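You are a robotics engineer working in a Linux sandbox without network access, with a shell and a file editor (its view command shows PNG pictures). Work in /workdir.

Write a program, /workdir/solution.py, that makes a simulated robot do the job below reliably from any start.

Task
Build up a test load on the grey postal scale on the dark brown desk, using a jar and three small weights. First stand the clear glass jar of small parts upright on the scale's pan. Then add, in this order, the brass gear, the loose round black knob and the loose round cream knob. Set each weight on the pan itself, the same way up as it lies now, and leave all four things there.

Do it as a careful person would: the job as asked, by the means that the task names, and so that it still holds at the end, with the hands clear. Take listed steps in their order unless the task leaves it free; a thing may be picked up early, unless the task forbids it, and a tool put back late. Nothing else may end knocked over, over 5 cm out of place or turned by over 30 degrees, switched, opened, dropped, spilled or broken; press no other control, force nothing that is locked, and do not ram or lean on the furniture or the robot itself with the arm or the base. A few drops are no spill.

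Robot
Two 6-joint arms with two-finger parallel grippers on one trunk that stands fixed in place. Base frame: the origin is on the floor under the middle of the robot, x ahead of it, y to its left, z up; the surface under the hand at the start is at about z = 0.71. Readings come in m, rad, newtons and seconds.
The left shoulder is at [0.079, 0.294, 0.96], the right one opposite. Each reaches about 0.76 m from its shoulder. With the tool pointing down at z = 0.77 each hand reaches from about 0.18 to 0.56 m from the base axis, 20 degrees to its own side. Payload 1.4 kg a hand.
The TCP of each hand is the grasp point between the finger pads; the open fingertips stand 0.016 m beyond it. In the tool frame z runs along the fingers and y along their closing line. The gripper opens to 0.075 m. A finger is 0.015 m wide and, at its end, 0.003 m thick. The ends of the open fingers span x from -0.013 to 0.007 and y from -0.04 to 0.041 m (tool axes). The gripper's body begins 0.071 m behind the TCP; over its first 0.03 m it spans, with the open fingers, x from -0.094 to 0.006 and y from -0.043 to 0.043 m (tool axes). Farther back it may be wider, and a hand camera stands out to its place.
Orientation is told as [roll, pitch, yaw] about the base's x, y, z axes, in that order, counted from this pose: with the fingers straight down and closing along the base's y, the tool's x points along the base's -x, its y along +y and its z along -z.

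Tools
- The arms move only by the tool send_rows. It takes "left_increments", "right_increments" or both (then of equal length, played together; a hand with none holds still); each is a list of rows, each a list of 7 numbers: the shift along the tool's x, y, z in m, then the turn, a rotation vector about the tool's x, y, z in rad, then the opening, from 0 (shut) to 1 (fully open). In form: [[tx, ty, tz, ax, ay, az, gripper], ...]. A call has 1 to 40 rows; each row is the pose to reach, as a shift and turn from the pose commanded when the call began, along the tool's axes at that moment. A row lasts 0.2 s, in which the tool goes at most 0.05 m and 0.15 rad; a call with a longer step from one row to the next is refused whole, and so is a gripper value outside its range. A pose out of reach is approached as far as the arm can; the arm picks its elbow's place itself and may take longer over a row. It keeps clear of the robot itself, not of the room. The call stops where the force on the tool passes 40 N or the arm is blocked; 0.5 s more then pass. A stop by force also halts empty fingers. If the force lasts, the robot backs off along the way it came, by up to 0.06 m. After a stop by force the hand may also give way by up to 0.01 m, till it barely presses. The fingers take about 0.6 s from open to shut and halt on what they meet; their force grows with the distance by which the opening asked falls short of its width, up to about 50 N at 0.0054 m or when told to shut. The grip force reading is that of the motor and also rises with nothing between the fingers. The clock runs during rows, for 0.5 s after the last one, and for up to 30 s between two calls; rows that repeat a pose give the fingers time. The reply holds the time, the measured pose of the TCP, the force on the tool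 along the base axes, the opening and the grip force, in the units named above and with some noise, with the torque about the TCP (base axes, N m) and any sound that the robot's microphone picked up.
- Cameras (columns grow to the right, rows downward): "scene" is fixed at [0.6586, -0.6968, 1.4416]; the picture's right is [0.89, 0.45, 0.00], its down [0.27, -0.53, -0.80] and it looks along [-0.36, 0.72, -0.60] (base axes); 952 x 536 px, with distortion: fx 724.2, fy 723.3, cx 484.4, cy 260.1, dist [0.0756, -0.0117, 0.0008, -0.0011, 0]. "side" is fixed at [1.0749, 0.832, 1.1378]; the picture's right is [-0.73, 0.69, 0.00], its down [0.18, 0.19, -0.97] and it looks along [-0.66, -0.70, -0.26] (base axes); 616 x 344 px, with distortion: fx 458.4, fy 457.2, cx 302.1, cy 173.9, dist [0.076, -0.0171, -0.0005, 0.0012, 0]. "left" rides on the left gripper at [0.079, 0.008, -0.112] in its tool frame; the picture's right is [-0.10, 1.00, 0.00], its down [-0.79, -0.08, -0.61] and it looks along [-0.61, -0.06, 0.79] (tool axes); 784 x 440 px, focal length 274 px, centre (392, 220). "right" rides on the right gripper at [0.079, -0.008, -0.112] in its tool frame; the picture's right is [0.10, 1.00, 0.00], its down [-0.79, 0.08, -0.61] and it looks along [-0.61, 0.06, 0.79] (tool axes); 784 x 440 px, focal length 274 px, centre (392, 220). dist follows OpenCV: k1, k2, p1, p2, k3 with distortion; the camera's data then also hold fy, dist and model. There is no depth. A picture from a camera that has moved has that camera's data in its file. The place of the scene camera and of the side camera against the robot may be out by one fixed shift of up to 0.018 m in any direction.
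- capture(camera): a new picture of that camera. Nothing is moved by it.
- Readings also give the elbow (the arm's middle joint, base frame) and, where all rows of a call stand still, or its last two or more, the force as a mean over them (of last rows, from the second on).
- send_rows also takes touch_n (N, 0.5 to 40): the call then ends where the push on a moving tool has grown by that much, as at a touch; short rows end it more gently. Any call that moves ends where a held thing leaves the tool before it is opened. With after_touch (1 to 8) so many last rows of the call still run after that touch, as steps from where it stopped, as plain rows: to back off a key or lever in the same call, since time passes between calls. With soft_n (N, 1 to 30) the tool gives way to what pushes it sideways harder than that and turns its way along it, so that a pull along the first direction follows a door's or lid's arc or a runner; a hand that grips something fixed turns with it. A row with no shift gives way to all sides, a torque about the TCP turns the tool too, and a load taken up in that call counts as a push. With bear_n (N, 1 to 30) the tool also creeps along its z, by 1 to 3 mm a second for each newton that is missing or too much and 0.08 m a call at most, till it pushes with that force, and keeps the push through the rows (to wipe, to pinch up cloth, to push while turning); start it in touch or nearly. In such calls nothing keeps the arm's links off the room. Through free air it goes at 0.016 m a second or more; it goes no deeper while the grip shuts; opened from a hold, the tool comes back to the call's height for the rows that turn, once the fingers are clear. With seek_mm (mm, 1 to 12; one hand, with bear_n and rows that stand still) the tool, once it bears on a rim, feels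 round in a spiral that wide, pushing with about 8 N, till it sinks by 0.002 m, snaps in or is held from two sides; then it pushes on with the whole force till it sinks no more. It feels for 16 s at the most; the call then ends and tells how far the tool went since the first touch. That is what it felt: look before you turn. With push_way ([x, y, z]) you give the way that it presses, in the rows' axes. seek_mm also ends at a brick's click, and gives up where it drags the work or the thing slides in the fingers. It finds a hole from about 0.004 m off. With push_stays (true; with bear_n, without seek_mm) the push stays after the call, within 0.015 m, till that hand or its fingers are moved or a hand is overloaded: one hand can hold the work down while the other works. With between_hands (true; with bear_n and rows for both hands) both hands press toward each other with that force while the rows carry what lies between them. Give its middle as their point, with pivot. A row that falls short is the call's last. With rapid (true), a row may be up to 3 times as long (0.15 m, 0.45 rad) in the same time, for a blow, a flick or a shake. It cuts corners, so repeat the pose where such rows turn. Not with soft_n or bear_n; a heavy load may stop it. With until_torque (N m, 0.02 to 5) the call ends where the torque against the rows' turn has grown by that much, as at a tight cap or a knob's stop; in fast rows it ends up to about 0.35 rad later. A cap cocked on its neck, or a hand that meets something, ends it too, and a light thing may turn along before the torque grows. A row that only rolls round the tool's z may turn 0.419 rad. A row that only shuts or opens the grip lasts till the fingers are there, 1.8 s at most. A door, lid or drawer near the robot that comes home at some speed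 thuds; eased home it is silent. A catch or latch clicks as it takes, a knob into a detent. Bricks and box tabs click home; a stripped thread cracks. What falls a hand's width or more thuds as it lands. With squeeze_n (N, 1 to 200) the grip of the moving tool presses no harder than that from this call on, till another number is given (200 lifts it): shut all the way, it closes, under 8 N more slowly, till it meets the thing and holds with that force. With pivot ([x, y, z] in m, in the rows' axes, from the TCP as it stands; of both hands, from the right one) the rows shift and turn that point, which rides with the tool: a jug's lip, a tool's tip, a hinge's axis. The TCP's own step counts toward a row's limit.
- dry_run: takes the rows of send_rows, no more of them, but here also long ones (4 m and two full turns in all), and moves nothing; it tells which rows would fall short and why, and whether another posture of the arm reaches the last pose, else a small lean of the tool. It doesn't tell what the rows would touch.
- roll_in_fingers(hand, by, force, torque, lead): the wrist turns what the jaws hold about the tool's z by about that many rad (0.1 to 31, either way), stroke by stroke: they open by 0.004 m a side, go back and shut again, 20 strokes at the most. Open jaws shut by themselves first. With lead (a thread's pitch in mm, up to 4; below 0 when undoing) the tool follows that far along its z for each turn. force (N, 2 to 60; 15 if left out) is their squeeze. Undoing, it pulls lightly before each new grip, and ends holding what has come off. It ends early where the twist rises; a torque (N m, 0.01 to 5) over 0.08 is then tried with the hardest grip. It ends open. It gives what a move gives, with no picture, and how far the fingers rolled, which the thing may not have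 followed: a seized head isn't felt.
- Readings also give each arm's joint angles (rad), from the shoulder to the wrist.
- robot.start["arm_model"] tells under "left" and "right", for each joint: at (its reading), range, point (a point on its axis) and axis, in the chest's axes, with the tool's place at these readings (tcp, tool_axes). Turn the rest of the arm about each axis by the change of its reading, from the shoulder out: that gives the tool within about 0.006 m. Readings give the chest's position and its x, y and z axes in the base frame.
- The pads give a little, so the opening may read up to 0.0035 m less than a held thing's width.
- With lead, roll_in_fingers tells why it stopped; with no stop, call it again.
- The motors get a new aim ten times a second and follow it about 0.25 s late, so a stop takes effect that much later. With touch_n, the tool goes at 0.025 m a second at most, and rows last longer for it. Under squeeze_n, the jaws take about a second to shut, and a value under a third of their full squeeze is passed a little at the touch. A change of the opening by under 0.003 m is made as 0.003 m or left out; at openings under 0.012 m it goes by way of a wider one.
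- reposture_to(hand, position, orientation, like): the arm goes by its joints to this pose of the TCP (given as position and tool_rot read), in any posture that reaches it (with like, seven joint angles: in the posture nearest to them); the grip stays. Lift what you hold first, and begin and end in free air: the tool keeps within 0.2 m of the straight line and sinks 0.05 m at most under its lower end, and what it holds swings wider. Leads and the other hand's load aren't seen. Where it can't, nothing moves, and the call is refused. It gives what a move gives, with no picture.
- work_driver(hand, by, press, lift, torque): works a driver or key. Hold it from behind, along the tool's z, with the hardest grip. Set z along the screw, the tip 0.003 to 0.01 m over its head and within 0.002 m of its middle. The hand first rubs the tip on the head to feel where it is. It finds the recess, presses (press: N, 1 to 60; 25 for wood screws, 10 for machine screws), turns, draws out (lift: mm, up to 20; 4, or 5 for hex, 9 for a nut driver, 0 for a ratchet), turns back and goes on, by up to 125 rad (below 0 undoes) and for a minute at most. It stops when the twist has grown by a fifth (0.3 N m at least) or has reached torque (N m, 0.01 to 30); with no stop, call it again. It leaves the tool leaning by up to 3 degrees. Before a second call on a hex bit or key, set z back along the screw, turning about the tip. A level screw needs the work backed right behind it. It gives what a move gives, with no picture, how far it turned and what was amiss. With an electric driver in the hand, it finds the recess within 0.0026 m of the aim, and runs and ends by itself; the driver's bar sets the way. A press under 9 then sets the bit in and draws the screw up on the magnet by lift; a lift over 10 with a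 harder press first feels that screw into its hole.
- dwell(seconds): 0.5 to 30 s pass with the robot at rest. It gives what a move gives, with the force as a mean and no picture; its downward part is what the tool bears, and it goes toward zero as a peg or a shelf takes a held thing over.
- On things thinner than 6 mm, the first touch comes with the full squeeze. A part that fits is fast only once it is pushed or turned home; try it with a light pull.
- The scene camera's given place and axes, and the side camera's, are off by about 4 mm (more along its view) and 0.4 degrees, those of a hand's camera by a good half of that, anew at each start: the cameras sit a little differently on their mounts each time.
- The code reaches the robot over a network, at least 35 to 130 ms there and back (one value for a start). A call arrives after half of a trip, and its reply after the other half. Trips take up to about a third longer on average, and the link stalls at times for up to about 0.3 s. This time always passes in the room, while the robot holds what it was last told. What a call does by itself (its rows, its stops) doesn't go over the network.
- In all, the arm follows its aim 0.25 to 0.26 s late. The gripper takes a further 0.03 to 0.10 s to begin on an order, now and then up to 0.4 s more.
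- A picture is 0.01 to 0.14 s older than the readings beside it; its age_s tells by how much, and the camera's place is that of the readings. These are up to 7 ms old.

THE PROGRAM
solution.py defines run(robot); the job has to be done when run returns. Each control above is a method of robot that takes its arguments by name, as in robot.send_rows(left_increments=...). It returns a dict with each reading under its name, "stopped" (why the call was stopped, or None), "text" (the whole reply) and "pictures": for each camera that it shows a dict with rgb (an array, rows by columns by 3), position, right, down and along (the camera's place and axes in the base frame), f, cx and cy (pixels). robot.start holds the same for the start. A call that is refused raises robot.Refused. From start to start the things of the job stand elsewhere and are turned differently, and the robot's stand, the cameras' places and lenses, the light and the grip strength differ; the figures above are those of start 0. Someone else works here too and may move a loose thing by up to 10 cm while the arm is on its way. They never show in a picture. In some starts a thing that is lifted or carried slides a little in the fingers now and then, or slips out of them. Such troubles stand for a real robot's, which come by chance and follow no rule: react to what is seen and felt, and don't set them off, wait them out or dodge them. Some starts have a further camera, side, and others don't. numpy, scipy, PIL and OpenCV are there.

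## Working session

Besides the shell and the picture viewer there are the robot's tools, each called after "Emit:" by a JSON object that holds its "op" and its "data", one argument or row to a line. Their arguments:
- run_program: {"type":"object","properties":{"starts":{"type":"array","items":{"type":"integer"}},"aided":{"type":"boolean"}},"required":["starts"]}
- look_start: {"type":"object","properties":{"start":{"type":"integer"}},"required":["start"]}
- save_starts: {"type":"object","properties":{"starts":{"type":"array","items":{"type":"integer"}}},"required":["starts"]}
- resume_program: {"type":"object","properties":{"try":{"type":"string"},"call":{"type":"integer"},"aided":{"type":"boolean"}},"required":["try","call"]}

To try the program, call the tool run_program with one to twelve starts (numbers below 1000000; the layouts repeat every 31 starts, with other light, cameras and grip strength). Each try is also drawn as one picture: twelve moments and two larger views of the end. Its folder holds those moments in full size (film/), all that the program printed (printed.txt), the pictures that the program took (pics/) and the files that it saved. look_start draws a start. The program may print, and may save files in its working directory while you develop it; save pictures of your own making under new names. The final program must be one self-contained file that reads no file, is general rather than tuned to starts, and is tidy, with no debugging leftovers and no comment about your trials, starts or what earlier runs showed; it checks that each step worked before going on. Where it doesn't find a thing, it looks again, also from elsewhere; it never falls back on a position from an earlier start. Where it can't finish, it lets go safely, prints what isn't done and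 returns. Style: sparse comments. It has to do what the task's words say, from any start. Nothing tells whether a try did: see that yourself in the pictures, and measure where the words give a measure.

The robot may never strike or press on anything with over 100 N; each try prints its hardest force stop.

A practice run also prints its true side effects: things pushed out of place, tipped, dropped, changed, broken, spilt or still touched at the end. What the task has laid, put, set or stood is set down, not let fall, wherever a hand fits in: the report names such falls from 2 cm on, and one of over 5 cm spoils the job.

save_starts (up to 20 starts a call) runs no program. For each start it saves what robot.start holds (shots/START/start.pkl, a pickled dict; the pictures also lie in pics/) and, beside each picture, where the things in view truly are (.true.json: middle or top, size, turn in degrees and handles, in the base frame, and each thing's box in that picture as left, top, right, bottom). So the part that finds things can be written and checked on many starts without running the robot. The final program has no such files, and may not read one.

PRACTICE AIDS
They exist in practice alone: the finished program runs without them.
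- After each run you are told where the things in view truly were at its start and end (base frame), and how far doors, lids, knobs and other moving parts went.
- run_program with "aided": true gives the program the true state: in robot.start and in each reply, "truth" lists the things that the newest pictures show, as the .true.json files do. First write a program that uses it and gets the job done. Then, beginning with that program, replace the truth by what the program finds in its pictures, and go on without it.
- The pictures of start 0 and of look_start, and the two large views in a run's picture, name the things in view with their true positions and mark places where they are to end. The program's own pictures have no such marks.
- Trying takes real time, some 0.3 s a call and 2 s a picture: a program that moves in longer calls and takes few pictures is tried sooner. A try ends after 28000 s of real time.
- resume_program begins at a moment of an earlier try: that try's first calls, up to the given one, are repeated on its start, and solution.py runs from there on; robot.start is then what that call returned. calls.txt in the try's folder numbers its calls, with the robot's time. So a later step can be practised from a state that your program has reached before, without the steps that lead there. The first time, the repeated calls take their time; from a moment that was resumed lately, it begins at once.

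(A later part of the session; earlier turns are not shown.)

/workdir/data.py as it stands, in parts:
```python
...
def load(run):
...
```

```bash
cd /workdir && ls && wc -l src/*.py && cat src/a_geom.py src/b_view.py
```

```text
calib0.py
crop.py
data.py
feat.py
fing.py
gather1.py
kin.py
m.py
mont.py
pics
probe_lib.py
prof.py
rec1.pkl
rec2.pkl
runs
shots
solution.py
src
start0
summ.py
t_cal.py
t_det.py
t_mount.py
t_sc.py
t_show.py
t_stat.py
t_true.py
true.pkl
v
   75 src/a_geom.py
  114 src/b_view.py
  241 src/c_world.py
  430 total
"""Load the postal scale: the jar first, then the gear, the black knob and the cream knob."""
import itertools

import cv2
import numpy as np
from scipy import ndimage
from scipy.spatial.transform import Rotation

DESK = 0.71
PAN_HALF = np.array([0.089, 0.0795])
PAN_HEIGHT = 0.041
UP = np.array([0.0, 0.0, 1.0])
FINGERS_DOWN = np.diag([-1.0, 1.0, -1.0])
FULL_OPEN = 0.075
ORDER = ("jar", "gear", "black knob", "cream knob")


# ---------------------------------------------------------------- shapes

def turn(vector):
    return cv2.Rodrigues(np.asarray(vector, float))[0]


def turn_of(matrix):
    return Rotation.from_matrix(matrix).as_rotvec()


def ramp(value, low, high):
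    return np.clip((value - low) / (high - low), 0.0, 1.0)


def drum(*rings, count=24):
    """Points of a convex body of revolution, from (radius, height) pairs."""
    a = np.linspace(0, 2 * np.pi, count, endpoint=False)
    return np.vstack([np.c_[r * np.cos(a), r * np.sin(a), np.full(count, z)] for r, z in rings])


def frame(half_x, y0, y1, z, count=8):
    """Points along the sides of a level rectangle."""
    corners = np.array([[-half_x, y0, z], [half_x, y0, z], [half_x, y1, z], [-half_x, y1, z]])
    return np.vstack([np.linspace(corners[i - 1], corners[i], count, endpoint=False) for i in range(4)])


# Convex parts of each thing, from the middle of its foot (the scale: from under the pan's middle).
KNOB = [drum((0.017, 0.0), (0.017, 0.0045), (0.0143, 0.006)), drum((0.0143, 0.006), (0.014, 0.022))]
PARTS = {
    "scale": [np.vstack([frame(0.082, -0.1223, 0.0695, 0.0045), frame(0.084, -0.1243, 0.0715, 0.0075),
                         frame(0.084, -0.1243, 0.0715, 0.031), frame(0.08, -0.1203, 0.0675, 0.035)]),
              np.vstack([frame(0.089, -0.0795, 0.0795, z) for z in (0.0375, 0.0405)])],
    "jar": [drum((0.0256, 0.001), (0.0256, 0.044)), drum((0.0234, 0.081), (0.0234, 0.1))],
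    "gear": [drum((0.0217, 0.0), (0.0217, 0.0057)), drum((0.005, 0.0057), (0.005, 0.018))],
    "black knob": KNOB,
    "cream knob": KNOB,
    "spool": [drum((0.0263, 0.0), (0.0263, 0.002)), drum((0.0216, 0.002), (0.0216, 0.048)),
              drum((0.0263, 0.048), (0.0263, 0.05))],
}
RADIUS = {"jar": 0.028, "gear": 0.022, "black knob": 0.017, "cream knob": 0.017, "spool": 0.026}
HEIGHT = {"jar": 0.1, "gear": 0.018, "black knob": 0.022, "cream knob": 0.022, "spool": 0.05}

# Cuts across a finger, from its tip back: tool z, front x, inner and outer face beyond the half opening.
FINGER_CUTS = ((0.016, -0.004, 0.0, 0.002), (0.0, -0.019, 0.0005, 0.0055), (-0.02, -0.039, 0.0015, 0.0115),
               (-0.04, -0.06, 0.003, 0.0215), (-0.057, -0.094, 0.003, 0.029), (-0.071, -0.094, 0.003, 0.042))


def finger(side, opening, cuts=FINGER_CUTS):
    rims = [np.array([[x, side * (opening / 2 + y), z] for x, y in
                      ((0.006, inner), (0.006, outer), (front, outer), (front, inner))])
            for z, front, inner, outer in cuts]
    return [np.vstack(pair) for pair in zip(rims, rims[1:])]


def gripper_parts(opening):
    body = np.array(list(itertools.product((-0.094, 0.006), (-0.052, 0.052), (-0.058, -0.1))))
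    return finger(-1, opening) + finger(1, opening) + [body]


# ---------------------------------------------------------------- pictures

COLOUR_BINS = 32


class View:
    """One picture of a hand camera, with colour maps that are balanced on the grey gripper."""

    def __init__(self, side, picture, position, rotation, opening):
        self.side, self.position, self.rotation, self.opening = side, position, rotation, opening
        self.focal, self.centre = picture["f"], np.array([picture["cx"], picture["cy"]]) - 0.5
        self.mount_axes = rotation.T @ np.array([picture[k] for k in ("right", "down", "along")]).T
        self.mount = rotation.T @ (picture["position"] - position)
        rgb = cv2.GaussianBlur(np.asarray(picture["rgb"], np.float32), (0, 0), 0.7)
        rows, columns = self.shape = rgb.shape[:2]
        grey = rgb[int(0.83 * rows):, int(0.38 * columns):int(0.61 * columns)].mean((0, 1))
        clipped = ramp(rgb.min(2), 235, 250)
        rgb *= grey.mean() / grey
        log = np.log(rgb + 4)
        red, yellow = ((log[..., k] - log[..., k + 1]) * (1 - clipped) for k in (0, 1))
        light = np.log(rgb.mean(2) + 4)
        self.rgb = rgb
        levels = ramp(red, -0.2, 0.9), ramp(yellow, -0.2, 1.3), ramp(light, 2.2, 5.7)
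        self.colour = np.ravel_multi_index([(level * COLOUR_BINS).astype(int) for level in levels],
                                           (COLOUR_BINS,) * 3, mode="clip")
        brass = ramp(yellow - red, 0.08, 0.25) * ramp(red, 0.42, 0.34) * ramp(yellow, 0.25, 0.35)
        wire = ramp(red - yellow, 0.35, 0.6) * ramp(red, 0.55, 0.75)
        wood = ramp(red, 0.13, 0.27) * ramp(rgb[..., 0] - rgb[..., 1], 4, 10) * (1 - brass) * (1 - wire)
        self.maps = np.dstack([wood, brass, wire, light, red + yellow, 0 * wood]).astype(np.float32)
        self.hidden = np.zeros(self.shape, np.uint8)

    def pixels(self, points):
        """Pixels of points given in the camera's axes."""
        return points[..., :2] / np.maximum(points[..., 2:], 1e-3) * self.focal + self.centre

    def read(self, image, pixels):
        flat = np.clip(pixels.reshape(-1, 2), -10, 1e4).astype(np.float32)
        chunks = [cv2.remap(image, flat[None, i:i + 30000], None, cv2.INTER_LINEAR,
                            borderMode=cv2.BORDER_REPLICATE)[0] for i in range(0, len(flat), 30000)]
        return np.concatenate(chunks).reshape(pixels.shape[:-1] + image.shape[2:])

    def shows(self, pixels):
        inside = ((pixels > 1) & (pixels < np.array(self.shape[::-1]) - 2)).all(-1)
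        return inside & (self.read(self.hidden, pixels) == 0)

    def hulls(self, parts):
        """For each convex part in the camera's axes: the indices and pixels of its outline."""
        found = []
        for part in parts:
            index = np.flatnonzero(part[:, 2] > 0.015)
            if len(index) > 2:
                index = index[cv2.convexHull(self.pixels(part[index]).astype(np.float32),
                                             returnPoints=False).ravel()]
            found.append((index, self.pixels(part[index])))
        return found

    def mask(self, parts, grow=0):
        mask = np.zeros(self.shape, np.uint8)
        for _, hull in self.hulls(parts):
            if len(hull) > 2:
                cv2.fillConvexPoly(mask, np.round(hull * 8).astype(np.int32), 255, shift=3)
        return cv2.dilate(mask, np.ones((2 * grow + 1,) * 2, np.uint8))

    def outline(self, parts, seen_parts):
        """Points on the outline of a shape, in its own axes, and their outward normals in the picture."""
        hulls = self.hulls(seen_parts)
        points, normals = [np.zeros((0, 3))], [np.zeros((0, 2))]
        for k, (index, hull) in enumerate(hulls):
            if len(index) < 3:
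                continue
            after = np.roll(index, -1)
            lengths = np.linalg.norm(parts[k][after] - parts[k][index], axis=1)
            sides = np.roll(hull, -1, 0) - hull
            count = int(np.clip(np.linalg.norm(sides, axis=1).sum() / 2.5, 12, 150))
            at = np.interp((np.arange(count) + 0.5) / count * lengths.sum(),
                           np.r_[0, np.cumsum(lengths)], np.arange(len(index) + 1))
            i, share = at.astype(int), (at % 1)[:, None]
            normal = sides[i, ::-1] * [1, -1] / (np.linalg.norm(sides[i], axis=1, keepdims=True) + 1e-9)
            pixel = self.pixels(seen_parts[k][index[i]] * (1 - share) + seen_parts[k][after[i]] * share)
            keep = self.shows(pixel)
            for j, (_, other) in enumerate(hulls):
                if j != k and len(other) > 2:
                    edge, to = np.roll(other, -1, 0) - other, (pixel + normal)[:, None] - other
                    keep &= (edge[:, 0] * to[..., 1] - edge[:, 1] * to[..., 0]).min(1) < 0
            points.append((parts[k][index[i]] * (1 - share) + parts[k][after[i]] * share)[keep])
            normals.append(normal[keep])
        return np.vstack(points), np.vstack(normals)

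    def ownership(self, seen_parts):
        """For each pixel, how likely its colour belongs to the shape rather than to its surroundings."""
        inner, free = self.mask(seen_parts) > 0, self.hidden == 0
        counts = []
        for region in (inner & free, (self.mask(seen_parts, 9) > 0) & ~inner & free):
            count = np.bincount(self.colour[region], minlength=COLOUR_BINS ** 3) / max(region.sum(), 1)
            counts.append(ndimage.gaussian_filter(count.reshape((COLOUR_BINS,) * 3), (0.8, 1.0, 1.0)) + 1e-6)
        return (counts[0] / (counts[0] + counts[1])).astype(np.float32).ravel()[self.colour]

    def edges(self, pixels, normals, ownership, reach):
        """The best edge along each normal: its pixel, and how clear it is (0 to 1)."""
        steps = np.arange(-2 * reach - 6, 2 * reach + 7) / 2
        line = pixels[:, None] + steps[:, None] * normals[:, None]
        rgb, own = self.read(self.rgb, line), self.read(ownership, line)
        slope = rgb[:, 7:-5] - rgb[:, 5:-7]
        slope = np.hypot(slope.mean(2), 2.5 * slope.std(2)) / (rgb.mean((1, 2))[:, None] + 20)
        window = ndimage.uniform_filter1d(own, 5, axis=1)
        change = np.maximum(window[:, 2:-10] - window[:, 10:-2], 0)
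        clear = np.sqrt(slope / 0.12) * (0.1 + change) * self.shows(line[:, 6:-6])
        rank = ndimage.gaussian_filter1d(clear, 1.0, axis=1) * np.exp(-0.5 * (steps[6:-6] / reach) ** 2)
        best, row = np.clip(rank.argmax(1), 1, rank.shape[1] - 2), np.arange(len(pixels))
        before, peak, after = rank[row, best - 1], rank[row, best], rank[row, best + 1]
        fine = np.clip((after - before) / np.maximum(2 * peak - before - after, 1e-6), -1, 1) / 4
        return pixels + (steps[6:-6][best] + fine)[:, None] * normals, ramp(clear[row, best], 0.04, 0.4)
```

```bash
cd /workdir && cat src/c_world.py
```

```text
# ---------------------------------------------------------------- where things are

def probes(name):
    """Points within a thing, on its top and just outside its outline; x points away from the camera."""
    if name == "scale":
        return (frame(0.07, -0.11, 0.06, 0.025, 3), frame(0.05, -0.04, 0.04, PAN_HEIGHT, 2),
                frame(0.108, -0.147, 0.1, 0.02, 6))
    foot, head = PARTS[name][0], PARTS[name][0 if name == "gear" else -1]
    low, high, height = foot[:, 0].max() + 0.005, head[:, 0].max() + 0.005, head[:, 2].max()
    a = np.linspace(-np.pi / 2, np.pi / 2, 9)
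    return (np.vstack([part[::3] * 0.7 + part.mean(0) * 0.3 for part in PARTS[name]]),
            drum((0.6 * head[:, 0].max(), height), count=10),
            np.vstack([np.c_[-low * np.cos(a), low * np.sin(a), np.full(9, -0.002)],
                       np.c_[high * np.cos(a), high * np.sin(a), np.full(9, height + 0.003)],
                       [[0, -low, height / 2], [0, low, height / 2]]]))


def likeness(name, inner, top, outer):
    """How well the colours at each trial place suit the thing (0 to 1); each argument is (maps, shown)."""
    def mean(values, shown=outer[1]):
        return (values * shown).sum(1) / np.maximum(shown.sum(1), 1)

    wood, brass, wire, light = (mean(inner[0][..., k], inner[1]) for k in range(4))
    top_light, top_tint = (mean(top[0][..., k], top[1]) for k in (3, 4))
    wood_around, brass_around, _, light_around, tint_around, scale_around = np.moveaxis(outer[0], -1, 0)
    lighter, warmer = top_light[:, None] - light_around, top_tint[:, None] - tint_around
    against_scale = {"scale": 0.0, "black knob": ramp(-lighter, 0.0, 0.5), "jar": ramp(-lighter, -0.3, 0.3),
                     "cream knob": ramp(np.maximum(lighter, 0) + 2 * warmer, 0.05, 0.3)}.get(name, 1.0)
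    apart = mean(np.maximum(wood_around, scale_around * against_scale))
    if name == "gear":
        score = ramp(brass - mean(brass_around), 0.0, 0.7) * ramp(apart, 0.3, 0.75)
    elif name == "spool":
        score = ramp(wire, 0.0, 0.15) * (apart - wood)
    else:
        score = apart - wood - brass - 3 * wire
    if name == "black knob":
        score *= ramp(mean(lighter), 0.3, 0.05)
    elif name == "cream knob":
        score *= ramp(mean(lighter + 0.8 * scale_around), 0.15, 0.4)
    elif name == "jar":
        score *= ramp(light - top_light, -0.1, 0.15)
    shown = np.min([group[1].mean(1) for group in (inner, top, outer)], 0)
    return score * ramp(shown, 0.3, 0.7)


class World:
    """A Kalman filter over the things' places and over the errors of each arm's readings.

    An arm's states are the turn and shift of its tool and the shift of its camera on the tool;
    a thing's states are its position and yaw.
    """

    def __init__(self):
        self.slot, size = {}, 0
        for name in ("left", "right", *PARTS):
            count = 4 if name in PARTS else 9
            self.slot[name], size = np.arange(size, size + count), size + count
        self.state, self.spread = np.zeros(size), np.eye(size)
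        for side in ("left", "right"):
            self.spread[self.slot[side], self.slot[side]] = np.repeat([0.05, 0.008, 0.0025], 3) ** 2
        self.sightings = dict.fromkeys(PARTS, 0)

    def position(self, name):
        return self.state[self.slot[name][:3]].copy()

    def pan_axes(self):
        return turn(UP * self.state[self.slot["scale"][3]])

    def from_pan(self, local):
        return self.position("scale") + self.pan_axes() @ np.r_[local[:2], PAN_HEIGHT]

    def pan_margin(self, points):
        """How far points lie within the pan's edges."""
        return (PAN_HALF - abs((points - self.position("scale")) @ self.pan_axes())[..., :2]).min(-1)

    def support(self, points):
        return DESK + PAN_HEIGHT * ((self.pan_margin(points) > 0) & (self.sightings["scale"] > 0))

    def true_pose(self, side, position, rotation, state=None):
        errors = (self.state if state is None else state)[self.slot[side]]
        return position + errors[3:6], rotation @ turn(errors[:3])

    def read_pose(self, side, position, rotation):
        errors = self.state[self.slot[side]]
        return position - errors[3:6], rotation @ turn(-errors[:3])

    def in_camera(self, view, name, points, state=None):
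        """Points of a thing, of the tool ("tool") or of the room (None) in the camera's axes."""
        state = self.state if state is None else state
        if name in PARTS:
            pose = state[self.slot[name]]
            points = points @ turn(UP * pose[3]).T + pose[:3]
        if name != "tool":
            position, rotation = self.true_pose(view.side, view.position, view.rotation, state)
            points = (points - position) @ rotation
        return (points - view.mount - state[self.slot[view.side][6:]]) @ view.mount_axes

    def jacobian(self, function, view, name, state):
        value = function(state)
        slopes = np.zeros((len(value), len(state)))
        for i in np.r_[self.slot[view.side], self.slot.get(name, [])].astype(int):
            nudged = state.copy()
            nudged[i] += 1e-5
            slopes[:, i] = (function(nudged) - value) / 1e-5
        return value, slopes

    def unknown(self, name, pose):
        """The filter's belief with a thing's place forgotten, apart from what it stands on."""
        state, spread, slot = self.state.copy(), self.spread.copy(), self.slot[name]
        state[slot] = pose
        spread[slot], spread[:, slot] = 0, 0
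        spread[slot, slot] = np.array([0.05, 0.05, 0.0005, 0.3]) ** 2
        return state, spread

    def solve(self, view, name, match, belief, state, tolerance):
        """Join a belief with matched outline points. Also gives the misfit at each point, in pixels."""
        points, normals, pixels, clear = match
        mean, spread = belief
        information = np.linalg.inv(spread)

        def misfit(trial):
            return ((view.pixels(self.in_camera(view, name, points, trial)) - pixels) * normals).sum(1)

        depth = self.in_camera(view, name, points, state)[:, 2]
        variance = (0.7 ** 2 + (0.0003 * view.focal / np.maximum(depth, 0.01)) ** 2) * max(len(points) / 6, 1)
        for _ in range(4):
            error, slopes = self.jacobian(misfit, view, name, state)
            weight = clear / (1 + (error / tolerance) ** 2) ** 2 / variance
            total = information + slopes.T @ (slopes * weight[:, None])
            state = state - np.linalg.solve(total, slopes.T @ (weight * error) + information @ (state - mean))
        return state, np.linalg.inv(total), misfit(state)

    def match(self, view, name, parts, state, reach, against_wood=False):
        """Outline points of a shape with their normals, the edge pixels found for them and how clear those are."""
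        seen = [self.in_camera(view, name, part, state) for part in parts]
        points, normals = view.outline(parts, seen)
        if len(points) < 8:
            return None
        ownership = 1 - view.maps[..., 0] if against_wood else view.ownership(seen)
        pixels = view.pixels(self.in_camera(view, name, points, state))
        return (points, normals, *view.edges(pixels, normals, ownership, reach))

    def fit(self, view, name, parts, belief, reaches):
        """Pull a shape's outline onto the picture's edges. Gives the quality, new belief and match."""
        state = belief[0]
        for step, reach in enumerate(reaches):
            matches = [self.match(view, name, parts, state, reach, name == "scale")]
            if name in ("scale", "jar") and step >= len(reaches) - 2:
                matches.append(self.match(view, name, parts[-1:], state, reach))
            if matches[0] is None:
                return 0.0, belief, None
            match = [np.concatenate(column) for column in zip(*filter(None, matches))]
            state, spread, error = self.solve(view, name, match, belief, state, 1.0 + 0.8 * reach)
        slack = 1.0 + 0.0007 * view.focal / self.in_camera(view, name, match[0], state)[:, 2].clip(0.01)
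        return np.mean(match[3] * np.exp(-0.5 * (error / slack) ** 2)), (state, spread), match

    def sweep(self, view, name, low, high, yaws):
        """The best few standing places of a thing within a rectangle, by colour: (score, pose)."""
        step = {"scale": 0.012, "jar": 0.005, "spool": 0.006}.get(name, 0.003)
        grid = np.stack(np.meshgrid(np.arange(low[0], high[0], step), np.arange(low[1], high[1], step), DESK),
                        -1).reshape(-1, 3)
        if name != "scale":
            grid[:, 2] = self.support(grid)
        middle = view.pixels(self.in_camera(view, None, grid + UP * PARTS[name][-1][:, 2].mean()))
        bare = view.read(cv2.erode(view.maps[..., 0], np.ones((9, 9))), middle) > 0.3
        places = grid[view.shows(middle) & ~bare]
        if not len(places):
            return []
        if name == "scale":
            places, yaws = np.repeat(places, len(yaws), 0), np.tile(yaws, len(places))
        else:
            away = places - view.position - view.rotation @ view.mount
            yaws = np.arctan2(away[:, 1], away[:, 0])
        samples = []
        for points in probes(name):
            turned = (points[:, 0] + 1j * points[:, 1]) * np.exp(1j * yaws)[:, None]
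            points = np.dstack([turned.real, turned.imag, np.broadcast_to(points[:, 2], turned.shape)])
            pixels = view.pixels(self.in_camera(view, None, points + places[:, None]))
            samples.append((view.read(view.maps, pixels), view.shows(pixels)))
        scores, best = likeness(name, *samples), []
        while len(best) < 3 and scores.max() > 0.3:
            i = scores.argmax()
            near = np.linalg.norm(places - places[i], axis=1) < 6 * step
            best.append((scores[i], np.r_[places[near & (scores > scores[i] - 0.03)].mean(0), yaws[i]]))
            scores[near] = 0
        return best

    def fit_thing(self, view, name, belief):
        size = RADIUS.get(name, 0.07) * view.focal / self.in_camera(view, name, np.zeros(3), belief[0])[2]
        reaches = [int(np.clip(size * share, 2, 25)) for share in (0.35, 0.25, 0.15, 0.1, 0.05)]
        return self.fit(view, name, PARTS[name], belief, reaches)

    def search(self, view, name, low, high):
        """The best fit of a thing within a rectangle: (merit, belief, match)."""
        best = (0.0, None, None)
        for score, pose in self.sweep(view, name, low, high, np.arange(36) * np.pi / 18):
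            if score < best[0]:
                break
            for quarter in range(4 if name == "scale" else 1):
                trial = pose + [0, 0, 0, quarter * np.pi / 2]
                trial[:3] += (turn(UP * trial[3]) - turn(UP * pose[3])) @ [0, 0.022, 0]
                quality, belief, match = self.fit_thing(view, name, self.unknown(name, trial))
                self.note(name, score, quality, belief)
                if quality * score > best[0]:
                    best = (quality * score, belief, match)
        return best

    def note(self, *a):
        pass

    def begin(self, view, play):
        """Allow for the arm's new posture, find the camera's seat by the fingers and mask them."""
        slot = self.slot[view.side][:6]
        self.spread[np.ix_(slot, slot)] += play
        tips = [part for side in (-1, 1) for part in finger(side, view.opening, FINGER_CUTS[:4])]
        quality, belief, _ = self.fit(view, "tool", tips, (self.state, self.spread), (10, 6, 3))
        if quality > 0.4:
            self.state, self.spread = belief
        view.hidden = view.mask([self.in_camera(view, "tool", part) for part in gripper_parts(view.opening)], 3)

    def accept(self, view, name, belief, match):
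        """Take a fit in: as one more sighting where it agrees with the last, else as a new place."""
        if self.sightings[name]:
            start, yaw = belief[0].copy(), self.slot[name][3]
            if name == "scale":
                start[yaw] = self.state[yaw] + np.angle(np.exp(1j * (start[yaw] - self.state[yaw])))
            else:
                self.state[yaw] = start[yaw]
            state, spread, _ = self.solve(view, name, match, (self.state, self.spread), start, 4.0)
            change = state - self.state
            shift = np.linalg.norm(np.subtract(*(view.pixels(self.in_camera(view, name, match[0], s))
                                                 for s in (state, start))), axis=1).mean()
            self.chi = change @ np.linalg.solve(self.spread, change), shift
            if self.chi[0] < 25 and shift < 4:
                self.state, self.spread = state, spread
                self.sightings[name] += 1
                return
        self.state, self.spread = belief
        self.sightings[name] = 1
```

```bash
cd /workdir && cat kin.py data.py t_det.py t_stat.py t_show.py m.py probe_lib.py gather1.py
```

```text
import numpy as np,pickle
from scipy.spatial.transform import Rotation as Rot
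from scipy.optimize import least_squares
DOWN=np.diag([-1.,1,-1])
def rv(v): return Rot.from_rotvec(v).as_matrix()
class Kin:
    def __init__(s,start,side):
        m=start['arm_model'][side];s.c=np.array(start['chest position'])
        k=[0,1,3,4,5,6]
        s.q0=np.array(m['at'])[k];s.rng=np.array(m['range'])[k];s.pt=np.array(m['point'])[k]+s.c;s.ax=np.array(m['axis'])[k]
        s.ax/=np.linalg.norm(s.ax,axis=1)[:,None]
        s.p0=np.array(m['tcp'])+s.c;s.R0=np.array(m['tool_axes']).T
    def fk(s,q):
        R=np.eye(3);t=np.zeros(3);J=[]
        for a,p,d in zip(s.ax,s.pt,q-s.q0):
            J.append((R@a,R@p+t))
            E=rv(a*d);t=t+R@(p-E@p);R=R@E
        return R@s.p0+t,R@s.R0,J
    def ik(s,p,R,q=None):
        q=s.q0.copy() if q is None else q.copy()
        for i in range(60):
            a,b,J=s.fk(q)
            e=np.r_[p-a,0.3*Rot.from_matrix(R@b.T).as_rotvec()]
            if np.abs(e).max()<1e-4:break
            M=np.array([np.r_[np.cross(x,a-o),0.3*x] for x,o in J]).T
            d=np.linalg.solve(M.T@M+1e-4*np.eye(6),M.T@e)
            q=np.clip(q+d*min(1,0.4/np.abs(d).max()),s.rng[:,0],s.rng[:,1])
        return q,np.linalg.norm(e)
def orient(yaw,tilt): return rv([0,0,yaw])@rv([0,-tilt,0])@DOWN
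if __name__=='__main__':
    np.set_printoptions(precision=3,suppress=True)
    d=pickle.load(open('shots/0/start.pkl','rb'));K=Kin(d,'left')
    print(K.R0, Rot.from_euler('xyz',d['left_tool_rot']).as_matrix()@DOWN)
    for z in(0.72,0.77,0.85,0.9,0.95,1.0):
        for tilt in(-30,-15,0,10,20,30,40,50):
            ok=[r for r in np.arange(0.1,0.8,0.01) if K.ik(np.array([0.06+r,0.3,z]),orient(0,np.radians(tilt)))[1]<1e-3]
            print(z,tilt,'%.2f-%.2f'%(min(ok),max(ok)) if ok else None,end=' | ')
        print()
    import json
    for s in range(20):
        th=json.load(open(f'shots/{s}/pics/000_left.true.json'))['things']
        o=[]
        for t in th[:5]:
            c=np.array(t.get('centre',t.get('top')))[:2]
            o.append('%s L%.2f R%.2f'%(t['name'][-4:],np.linalg.norm(c-[.06,.3]),np.linalg.norm(c-[.06,-.3])))
        print(s,' | '.join(o))
import pickle,glob,cv2,numpy as np
def load(run):
    meta=pickle.load(open(f'{run}/meta.pkl','rb'))
    fs=[f for f in sorted(glob.glob(f'{run}/pics/*.png'),key=lambda f:int(f.split('/')[-1].split('_')[0])) if '/000_' not in f]
    assert len(fs)==len(meta),(len(fs),len(meta))
    for m,f in zip(meta,fs):
        m['file']=f;m['pic']['rgb']=np.ascontiguousarray(cv2.imread(f)[:,:,::-1])
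        if m.get('truth'):
            T={}
            for t in m['truth']:
                n={'parts jar':'jar','postal scale pan':'scale','brass gear':'gear','wire spool':'spool','spare knob':'cream knob' if 'black knob' in T else 'black knob'}.get(t['name'])
                if n: T[n]=np.r_[t.get('centre',t.get('top'))[:2],t['foot_top_z'][0] if 'foot_top_z' in t else 0.71]
            m['T']=T
    return meta
exec(''.join(open(f'src/{f}.py').read() for f in('a_geom','b_view','c_world')))
import pickle,sys,time
from data import load
np.set_printoptions(precision=2,suppress=True,linewidth=200)
rec=[]
from kin import Kin
KK={s:Kin(pickle.load(open('shots/0/start.pkl','rb')),s) for s in('left','right')};LQ={}
def play(m):
    q=np.array(m['q'])[[0,1,3,4,5,6]];a,b,J=KK[m['side']].fk(q);M=np.array([np.r_[b.T@x,np.cross(x,a-o)] for x,o in J]).T
    d=abs(q-LQ.get(m['side'],q));LQ[m['side']]=q
    return M@np.diag((np.array([.008,.002,.002,.003,.003,.003])+np.minimum(0.05*d.max(),0.012))**2)@M.T
for run in sys.argv[2:]:
    M=load(run);W=World()
    for i,m in enumerate(M):
        t=time.time();v=View(m['side'],m['pic'],m['p'],m['R'],m['w']);W.begin(v,play(m))
        for n in PARTS:
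            if n not in m['T']:continue
            notes=[];W.note=lambda n,s,q,b:notes.append((s,q,b[0][W.slot[n]]))
            merit,b,match=W.search(v,n,(0.15,-0.75),(0.75,0.4))
            if b is None:continue
            pose=b[0][W.slot[n]];e=np.linalg.norm(pose[:2]-m['T'][n][:2]);good=e<(0.1 if i<4 else 0.05) and (n!='scale' or np.cos(pose[3])>.95)
            W.chi=(0,0)
            if good and merit>0.45: W.accept(v,n,b,match)
            if n=='scale' and W.sightings[n]: v.maps[...,5]=v.mask([W.in_camera(v,n,p) for p in PARTS[n]],2)/255
            rec.append(dict(run=run,i=i,n=n,merit=merit,good=good,notes=notes,e=e,chi=W.chi,match=match,state=W.state.copy(),slot=W.slot,bstate=b[0],T=m['T'][n],err=W.position(n)-m['T'][n],side=m['side'],tag=m['tag'],sight=W.sightings[n]))
    print(run,'%.1fs/pic'%(time.time()-t),{n:(W.position(n)-m['T'][n]).round(3)[:2].tolist() for n in PARTS if n in m['T']})
pickle.dump(rec,open(sys.argv[1],'wb'))
import pickle,numpy as np
np.set_printoptions(precision=2,suppress=True,linewidth=200)
R=pickle.load(open('rec1.pkl','rb'))+pickle.load(open('rec2.pkl','rb'))
for n in('scale','jar','gear','black knob','cream knob','spool'):
    g=[r['merit'] for r in R if r['n']==n and r['good']];b=sorted([(round(r['merit'],2),r['run'][-1],r['i']) for r in R if r['n']==n and not r['good']])[::-1]
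    tg=sorted([(round(r['merit'],2),r['run'][-1],r['i']) for r in R if r['n']==n and r['tag']==n.split()[0].replace('scale','pan')])
    f=lambda L:' '.join('%.2f(%s,%d)'%x for x in L)
    print(n,'good',len(g),np.percentile(g,[1,5,25,50,75]),'bad',len(b),f(b[:6]),'\n   target',len(tg),f(tg[:5]),'chi',np.percentile([r['chi'][0] for r in R if r['n']==n and r['chi'][0]],[50,75,90,97]))
exec(''.join(open(f'src/{f}.py').read() for f in('a_geom','b_view','c_world')))
import pickle,sys
from data import load
R=pickle.load(open('rec1.pkl','rb'))+pickle.load(open('rec2.pkl','rb'))
ims=[];W=World()
for a in sys.argv[1:]:
    n,s,i=a.split(',');r=[r for r in R if r['n'].startswith(n) and r['run'].endswith('start'+s) and r['i']==int(i)][0]
    m=load(r['run'])[r['i']];v=View(m['side'],m['pic'],m['p'],m['R'],m['w'])
    U=v.pixels(W.in_camera(v,r['n'],r['match'][0],r['bstate']))
    c=(U.min(0)+U.max(0))/2;w=max(np.ptp(U,axis=0)*[1,1.5])*1.15+30;k=480/w
    A=np.array([[k,0,240-k*c[0]],[0,k,160-k*c[1]]]);im=cv2.warpAffine(m['pic']['rgb'][:,:,::-1].copy(),A,(480,320),flags=cv2.INTER_CUBIC)
    im=(255*(im/255.)**0.7).astype(np.uint8)
    for u,e,q in zip(U,r['match'][2],r['match'][3]):
        cv2.circle(im,tuple((A@np.r_[u,1]).round().astype(int)),1,(0,255,0),-1);cv2.circle(im,tuple((A@np.r_[e,1]).round().astype(int)),1,(255-int(255*q),0,int(255*q)),-1)
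    cv2.putText(im,'%s %.2f e%.3f y%.0f'%(a,r['merit'],r['e'],np.degrees(r['bstate'][W.slot[r['n']][3]])),(3,15),0,0.5,(0,255,255),1);ims.append(im)
while len(ims)%4:ims.append(ims[0]*0)
cv2.imwrite('v/a.jpg',np.vstack([np.hstack(ims[i:i+4]) for i in range(0,len(ims),4)]),[cv2.IMWRITE_JPEG_QUALITY,92])
import sys,cv2,numpy as np
n=int(sys.argv[1]);W=int(sys.argv[2]);ims=[]
for f in sys.argv[3:]:
    im=cv2.resize(cv2.imread(f),(W,W*9//16),interpolation=cv2.INTER_AREA);cv2.putText(im,f[-40:],(5,15),0,0.45,(0,255,255),1);ims.append(im)
while len(ims)%n: ims.append(ims[0]*0)
cv2.imwrite('v/a.jpg',np.vstack([np.hstack(ims[i:i+n]) for i in range(0,len(ims),n)]))
import numpy as np,pickle,time
from scipy.spatial.transform import Rotation as Rot
np.set_printoptions(precision=4,suppress=True,linewidth=200)
DOWN=np.diag([-1.,1,-1])
def rv(v): return Rot.from_rotvec(v).as_matrix()
def lg(R): return Rot.from_matrix(R).as_rotvec()
def orient(yaw,tilt): return rv([0,0,yaw])@rv([0,-tilt,0])@DOWN
class H:
    def __init__(s,robot,side):
        s.r=robot;s.s=side;s.take(robot.start);s.cp=s.p.copy();s.cR=s.R.copy();s.g=1.0
    def take(s,o):
        s.o=o;s.p=np.array(o[s.s+'_position']);s.R=Rot.from_euler('xyz',o[s.s+'_tool_rot']).as_matrix()@DOWN
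    def go(s,p=None,R=None,g=None,step=0.03,hold=0,**k):
        p=s.cp if p is None else np.array(p,float);R=s.cR if R is None else R
        if g is not None:s.g=g
        d=s.cR.T@(p-s.cp);w=lg(s.cR.T@R)
        n=int(max(1,np.ceil(np.linalg.norm(d)/step),np.ceil(np.linalg.norm(w)/0.12)))
        rows=[[*map(float,d*i/n),*map(float,w*i/n),s.g] for i in range(1,n+1)]
        rows+=[rows[-1]]*hold
        t=time.time()
        o=s.r.send_rows(**{s.s+'_increments':rows},**k);s.cp=p;s.cR=R;s.take(o)
        print(s.s,'t%.1f'%o['clock'],'cmd',p,'err mm',(s.p-p)*1000,'deg',np.degrees(lg(s.R@R.T)).round(2),'F',o[s.s+'_force'],'w',o[s.s+'_gripper_width'],o[s.s+'_grasp_force'],o['stopped'],list(o['pictures']),'%.1fs'%(time.time()-t))
        return o
import numpy as np,pickle,time
from scipy.spatial.transform import Rotation as Rot
np.set_printoptions(precision=4,suppress=True,linewidth=200)
DOWN=np.diag([-1.,1,-1])
def rv(v): return Rot.from_rotvec(v).as_matrix()
def lg(R): return Rot.from_matrix(R).as_rotvec()
def orient(yaw,tilt): return rv([0,0,yaw])@rv([0,-tilt,0])@DOWN
class H:
    def __init__(s,robot,side):
        s.r=robot;s.s=side;s.take(robot.start);s.cp=s.p.copy();s.cR=s.R.copy();s.g=1.0
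    def take(s,o):
        s.o=o;s.p=np.array(o[s.s+'_position']);s.R=Rot.from_euler('xyz',o[s.s+'_tool_rot']).as_matrix()@DOWN
    def go(s,p=None,R=None,g=None,step=0.03,hold=0,**k):
        p=s.cp if p is None else np.array(p,float);R=s.cR if R is None else R
        if g is not None:s.g=g
        d=s.cR.T@(p-s.cp);w=lg(s.cR.T@R)
        n=int(max(1,np.ceil(np.linalg.norm(d)/step),np.ceil(np.linalg.norm(w)/0.12)))
        rows=[[*map(float,d*i/n),*map(float,w*i/n),s.g] for i in range(1,n+1)]
        rows+=[rows[-1]]*hold
        t=time.time()
        o=s.r.send_rows(**{s.s+'_increments':rows},**k);s.cp=p;s.cR=R;s.take(o)

        return o
class Kin:
    def __init__(s,start,side):
        m=start['arm_model'][side];s.c=np.array(start['chest position'])
        k=[0,1,3,4,5,6]
        s.q0=np.array(m['at'])[k];s.rng=np.array(m['range'])[k];s.pt=np.array(m['point'])[k]+s.c;s.ax=np.array(m['axis'])[k]
        s.ax/=np.linalg.norm(s.ax,axis=1)[:,None]
        s.p0=np.array(m['tcp'])+s.c;s.R0=np.array(m['tool_axes']).T
    def fk(s,q):
        R=np.eye(3);t=np.zeros(3);J=[]
        for a,p,d in zip(s.ax,s.pt,q-s.q0):
            J.append((R@a,R@p+t))
            E=rv(a*d);t=t+R@(p-E@p);R=R@E
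        return R@s.p0+t,R@s.R0,J
    def ik(s,p,R,q=None):
        q=s.q0.copy() if q is None else q.copy()
        for i in range(60):
            a,b,J=s.fk(q)
            e=np.r_[p-a,0.3*Rot.from_matrix(R@b.T).as_rotvec()]
            if np.abs(e).max()<1e-4:break
            M=np.array([np.r_[np.cross(x,a-o),0.3*x] for x,o in J]).T
            d=np.linalg.solve(M.T@M+1e-4*np.eye(6),M.T@e)
            q=np.clip(q+d*min(1,0.4/np.abs(d).max()),s.rng[:,0],s.rng[:,1])
        return q,np.linalg.norm(e)
def orient(yaw,tilt): return rv([0,0,yaw])@rv([0,-tilt,0])@DOWN
def run(robot):
    meta=[]
    A={s:H(robot,s) for s in('left','right')};K={s:Kin(robot.start,s) for s in A}
    rng=np.random.default_rng(int(abs(robot.start['left_position'][1])*1e4))
    tr=[robot.start['truth']]
    def cap(c,tag):
        o=robot.capture(camera=c);p=dict(o['pictures'][c]);del p['rgb'];h=A[c]
        meta.append(dict(side=c,tag=tag,pic=p,p=h.p,R=h.R,w=h.o[c+'_gripper_width'],q=h.o[c+'_joint angles'],truth=o.get('truth')))
    SH={'left':np.array([.06,.3]),'right':np.array([.06,-.3])}
    def park(s):
        h=A[s];h.go([h.cp[0],h.cp[1],max(h.cp[2],0.92)],step=0.045);h.go([0.26,SH[s][1],1.0],orient(0,0.35),step=0.045)
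    A['right'].go([0.26,-0.40,1.0],orient(0,0.35),g=0.05,hold=2);cap('right','survey')
    A['left'].go([0.26,0.0,1.0],orient(-0.3,0.3),g=0.05,hold=2);cap('left','survey')
    A['left'].go([0.26,0.2,1.0],orient(-0.3,0.35));cap('left','survey')
    A['right'].go([0.26,-0.15,1.0],orient(0.2,0.3));cap('right','survey')
    park('right');park('left')
    T=robot.start['truth'][:5]
    for t,tag in zip(T,['jar','pan','gear','black','cream']):
        c=np.array(t.get('centre',t.get('top')));top=t['foot_top_z'][1] if 'foot_top_z' in t else c[2]+0.01
        s=min(SH,key=lambda s:np.linalg.norm(c[:2]-SH[s]));h=A[s];d=c[:2]-SH[s]
        tilt=max(rng.uniform(0,0.45),(np.linalg.norm(d)-0.45)/0.22);yaw=np.arctan2(d[1],d[0])*0.8+rng.uniform(-.3,.3)
        R=orient(yaw,tilt);f=np.array([np.cos(yaw),np.sin(yaw),0]);g=1.0 if tag=='jar' else rng.uniform(0.5,0.9)
        c=np.array([c[0],c[1],top])
        h.go([c[0],c[1],max(0.88,top+0.1)],R,g=g,step=0.04);cap(s,tag)
        h.go(c+[0,0,0.07]);cap(s,tag)
        h.go(c+[0,0,0.035]-0.01*f);cap(s,tag)
        park(s)
    pickle.dump(meta,open('meta.pkl','wb'))
```

```bash
cd /workdir && export OMP_NUM_THREADS=1 && python3 t_stat.py && python3 t_show.py black,4,14 black,0,14 black,7,13 cream,2,16 cream,1,17 cream,1,18 && python3 -c "
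import pickle,numpy as np
np.set_printoptions(precision=3,suppress=True,linewidth=200)
R=pickle.load(open('rec1.pkl','rb'))+pickle.load(open('rec2.pkl','rb'))
for a in 'black,4,14 black,0,14 black,7,13 cream,2,16 cream,1,17 cream,1,18'.split():
    n,s,i=a.split(',');r=[r for r in R if r['n'].startswith(n) and r['run'].endswith('start'+s) and r['i']==int(i)][0]
    print(a,r['T'],r['notes'])
"
```

```text
scale good 149 [0.3  0.44 0.61 0.75 0.84] bad 39 0.80(9,14) 0.63(0,13) 0.58(9,7) 0.58(2,11) 0.56(1,7) 0.53(9,15) 
   target 30 0.44(3,9) 0.45(5,9) 0.47(6,8) 0.55(0,9) 0.55(7,8) chi [ 0.42  1.82  4.61 11.2 ]
jar good 81 [0.33 0.49 0.81 0.91 0.94] bad 100 0.48(3,17) 0.41(2,10) 0.40(3,18) 0.39(2,2) 0.37(4,1) 0.35(0,13) 
   target 30 0.60(0,4) 0.81(3,4) 0.81(3,5) 0.82(2,6) 0.82(5,4) chi [ 0.65  1.49  6.15 21.14]
gear good 132 [0.37 0.49 0.9  0.97 0.98] bad 37 0.58(5,0) 0.56(4,14) 0.54(5,8) 0.51(6,16) 0.48(9,8) 0.47(7,9) 
   target 30 0.83(2,12) 0.90(2,11) 0.92(9,12) 0.93(7,11) 0.94(1,12) chi [0.51 1.21 2.77 6.96]
black knob good 88 [0.56 0.73 0.85 0.9  0.94] bad 102 0.54(0,18) 0.50(3,6) 0.49(4,2) 0.47(8,1) 0.46(0,0) 0.42(3,0) 
   target 30 0.20(4,14) 0.24(0,14) 0.35(7,13) 0.66(8,15) 0.67(6,15) chi [0.51 1.01 1.74 4.87]
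cream knob good 86 [0.81 0.92 0.97 0.98 0.99] bad 104 0.62(6,12) 0.61(4,10) 0.58(4,12) 0.56(6,11) 0.53(5,11) 0.49(6,10) 
   target 30 0.29(2,16) 0.33(1,18) 0.45(1,17) 0.94(6,18) 0.97(0,18) chi [0.23 0.52 1.14 2.29]
spool good 76 [0.17 0.31 0.77 0.88 0.93] bad 20 0.94(8,16) 0.92(4,6) 0.89(7,6) 0.87(4,5) 0.84(5,5) 0.77(3,6) 
   target 0  chi [0.28 0.57 0.94 2.05]
black,4,14 [0.375 0.062 0.71 ] [(np.float64(0.900262999534607), np.float64(0.21785108836561085), array([ 0.653, -0.002,  0.71 , -0.245])), (np.float64(0.8727980085781643), np.float64(0.21074132348373445), array([ 0.557,  0.023,  0.751, -0.242])), (np.float64(0.8518409831183299), np.float64(0.06097826992531957), array([ 0.67 , -0.014,  0.71 , -0.3  ]))]
black,0,14 [0.346 0.195 0.71 ] [(np.float64(0.9037186699254173), np.float64(0.26264256197692176), array([ 0.667,  0.169,  0.71 , -0.117])), (np.float64(0.8999101532830134), np.float64(0.21407780420514627), array([ 0.578,  0.108,  0.751, -0.333])), (np.float64(0.8916269367933273), np.float64(0.22535196164055296), array([ 0.694,  0.065,  0.71 , -0.331]))]
black,7,13 [ 0.32  -0.138  0.71 ] [(np.float64(0.8914594336150913), np.float64(0.3957543750032315), array([ 0.565, -0.283,  0.71 , -0.294])), (np.float64(0.8575950592756271), np.float64(0.3087279867930134), array([ 0.499, -0.078,  0.71 ,  0.359])), (np.float64(0.8300772756338118), np.float64(0.30324391711145915), array([ 0.458, -0.097,  0.751,  0.292]))]
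cream,2,16 [ 0.376 -0.459  0.71 ] [(np.float64(0.9949293643236161), np.float64(0.19048983160147684), array([ 0.571, -0.26 ,  0.751,  0.525])), (np.float64(0.9941697299480439), np.float64(0.2821086956154791), array([ 0.572, -0.204,  0.751,  0.643])), (np.float64(0.9917357504367829), np.float64(0.28856447675657165), array([ 0.643, -0.151,  0.71 ,  0.609]))]
cream,1,17 [ 0.328 -0.133  0.71 ] [(np.float64(0.9926268260393825), np.float64(0.4166275589006049), array([ 0.484, -0.089,  0.751,  0.368])), (np.float64(0.9841938614845276), np.float64(0.45811166045712565), array([ 0.555, -0.11 ,  0.71 ,  0.174])), (np.float64(0.9793785884976387), np.float64(0.22359124573009276), array([ 0.581, -0.054,  0.71 ,  0.328]))]
cream,1,18 [ 0.328 -0.133  0.71 ] [(np.float64(0.946403671641435), np.float64(0.20848978695262288), array([0.479, 0.084, 0.71 , 0.785])), (np.float64(0.9382600223316866), np.float64(0.27805785632421826), array([0.381, 0.008, 0.751, 0.827])), (np.float64(0.9382556530833245), np.float64(0.3475694951080618), array([0.442, 0.083, 0.71 , 0.909]))]
```

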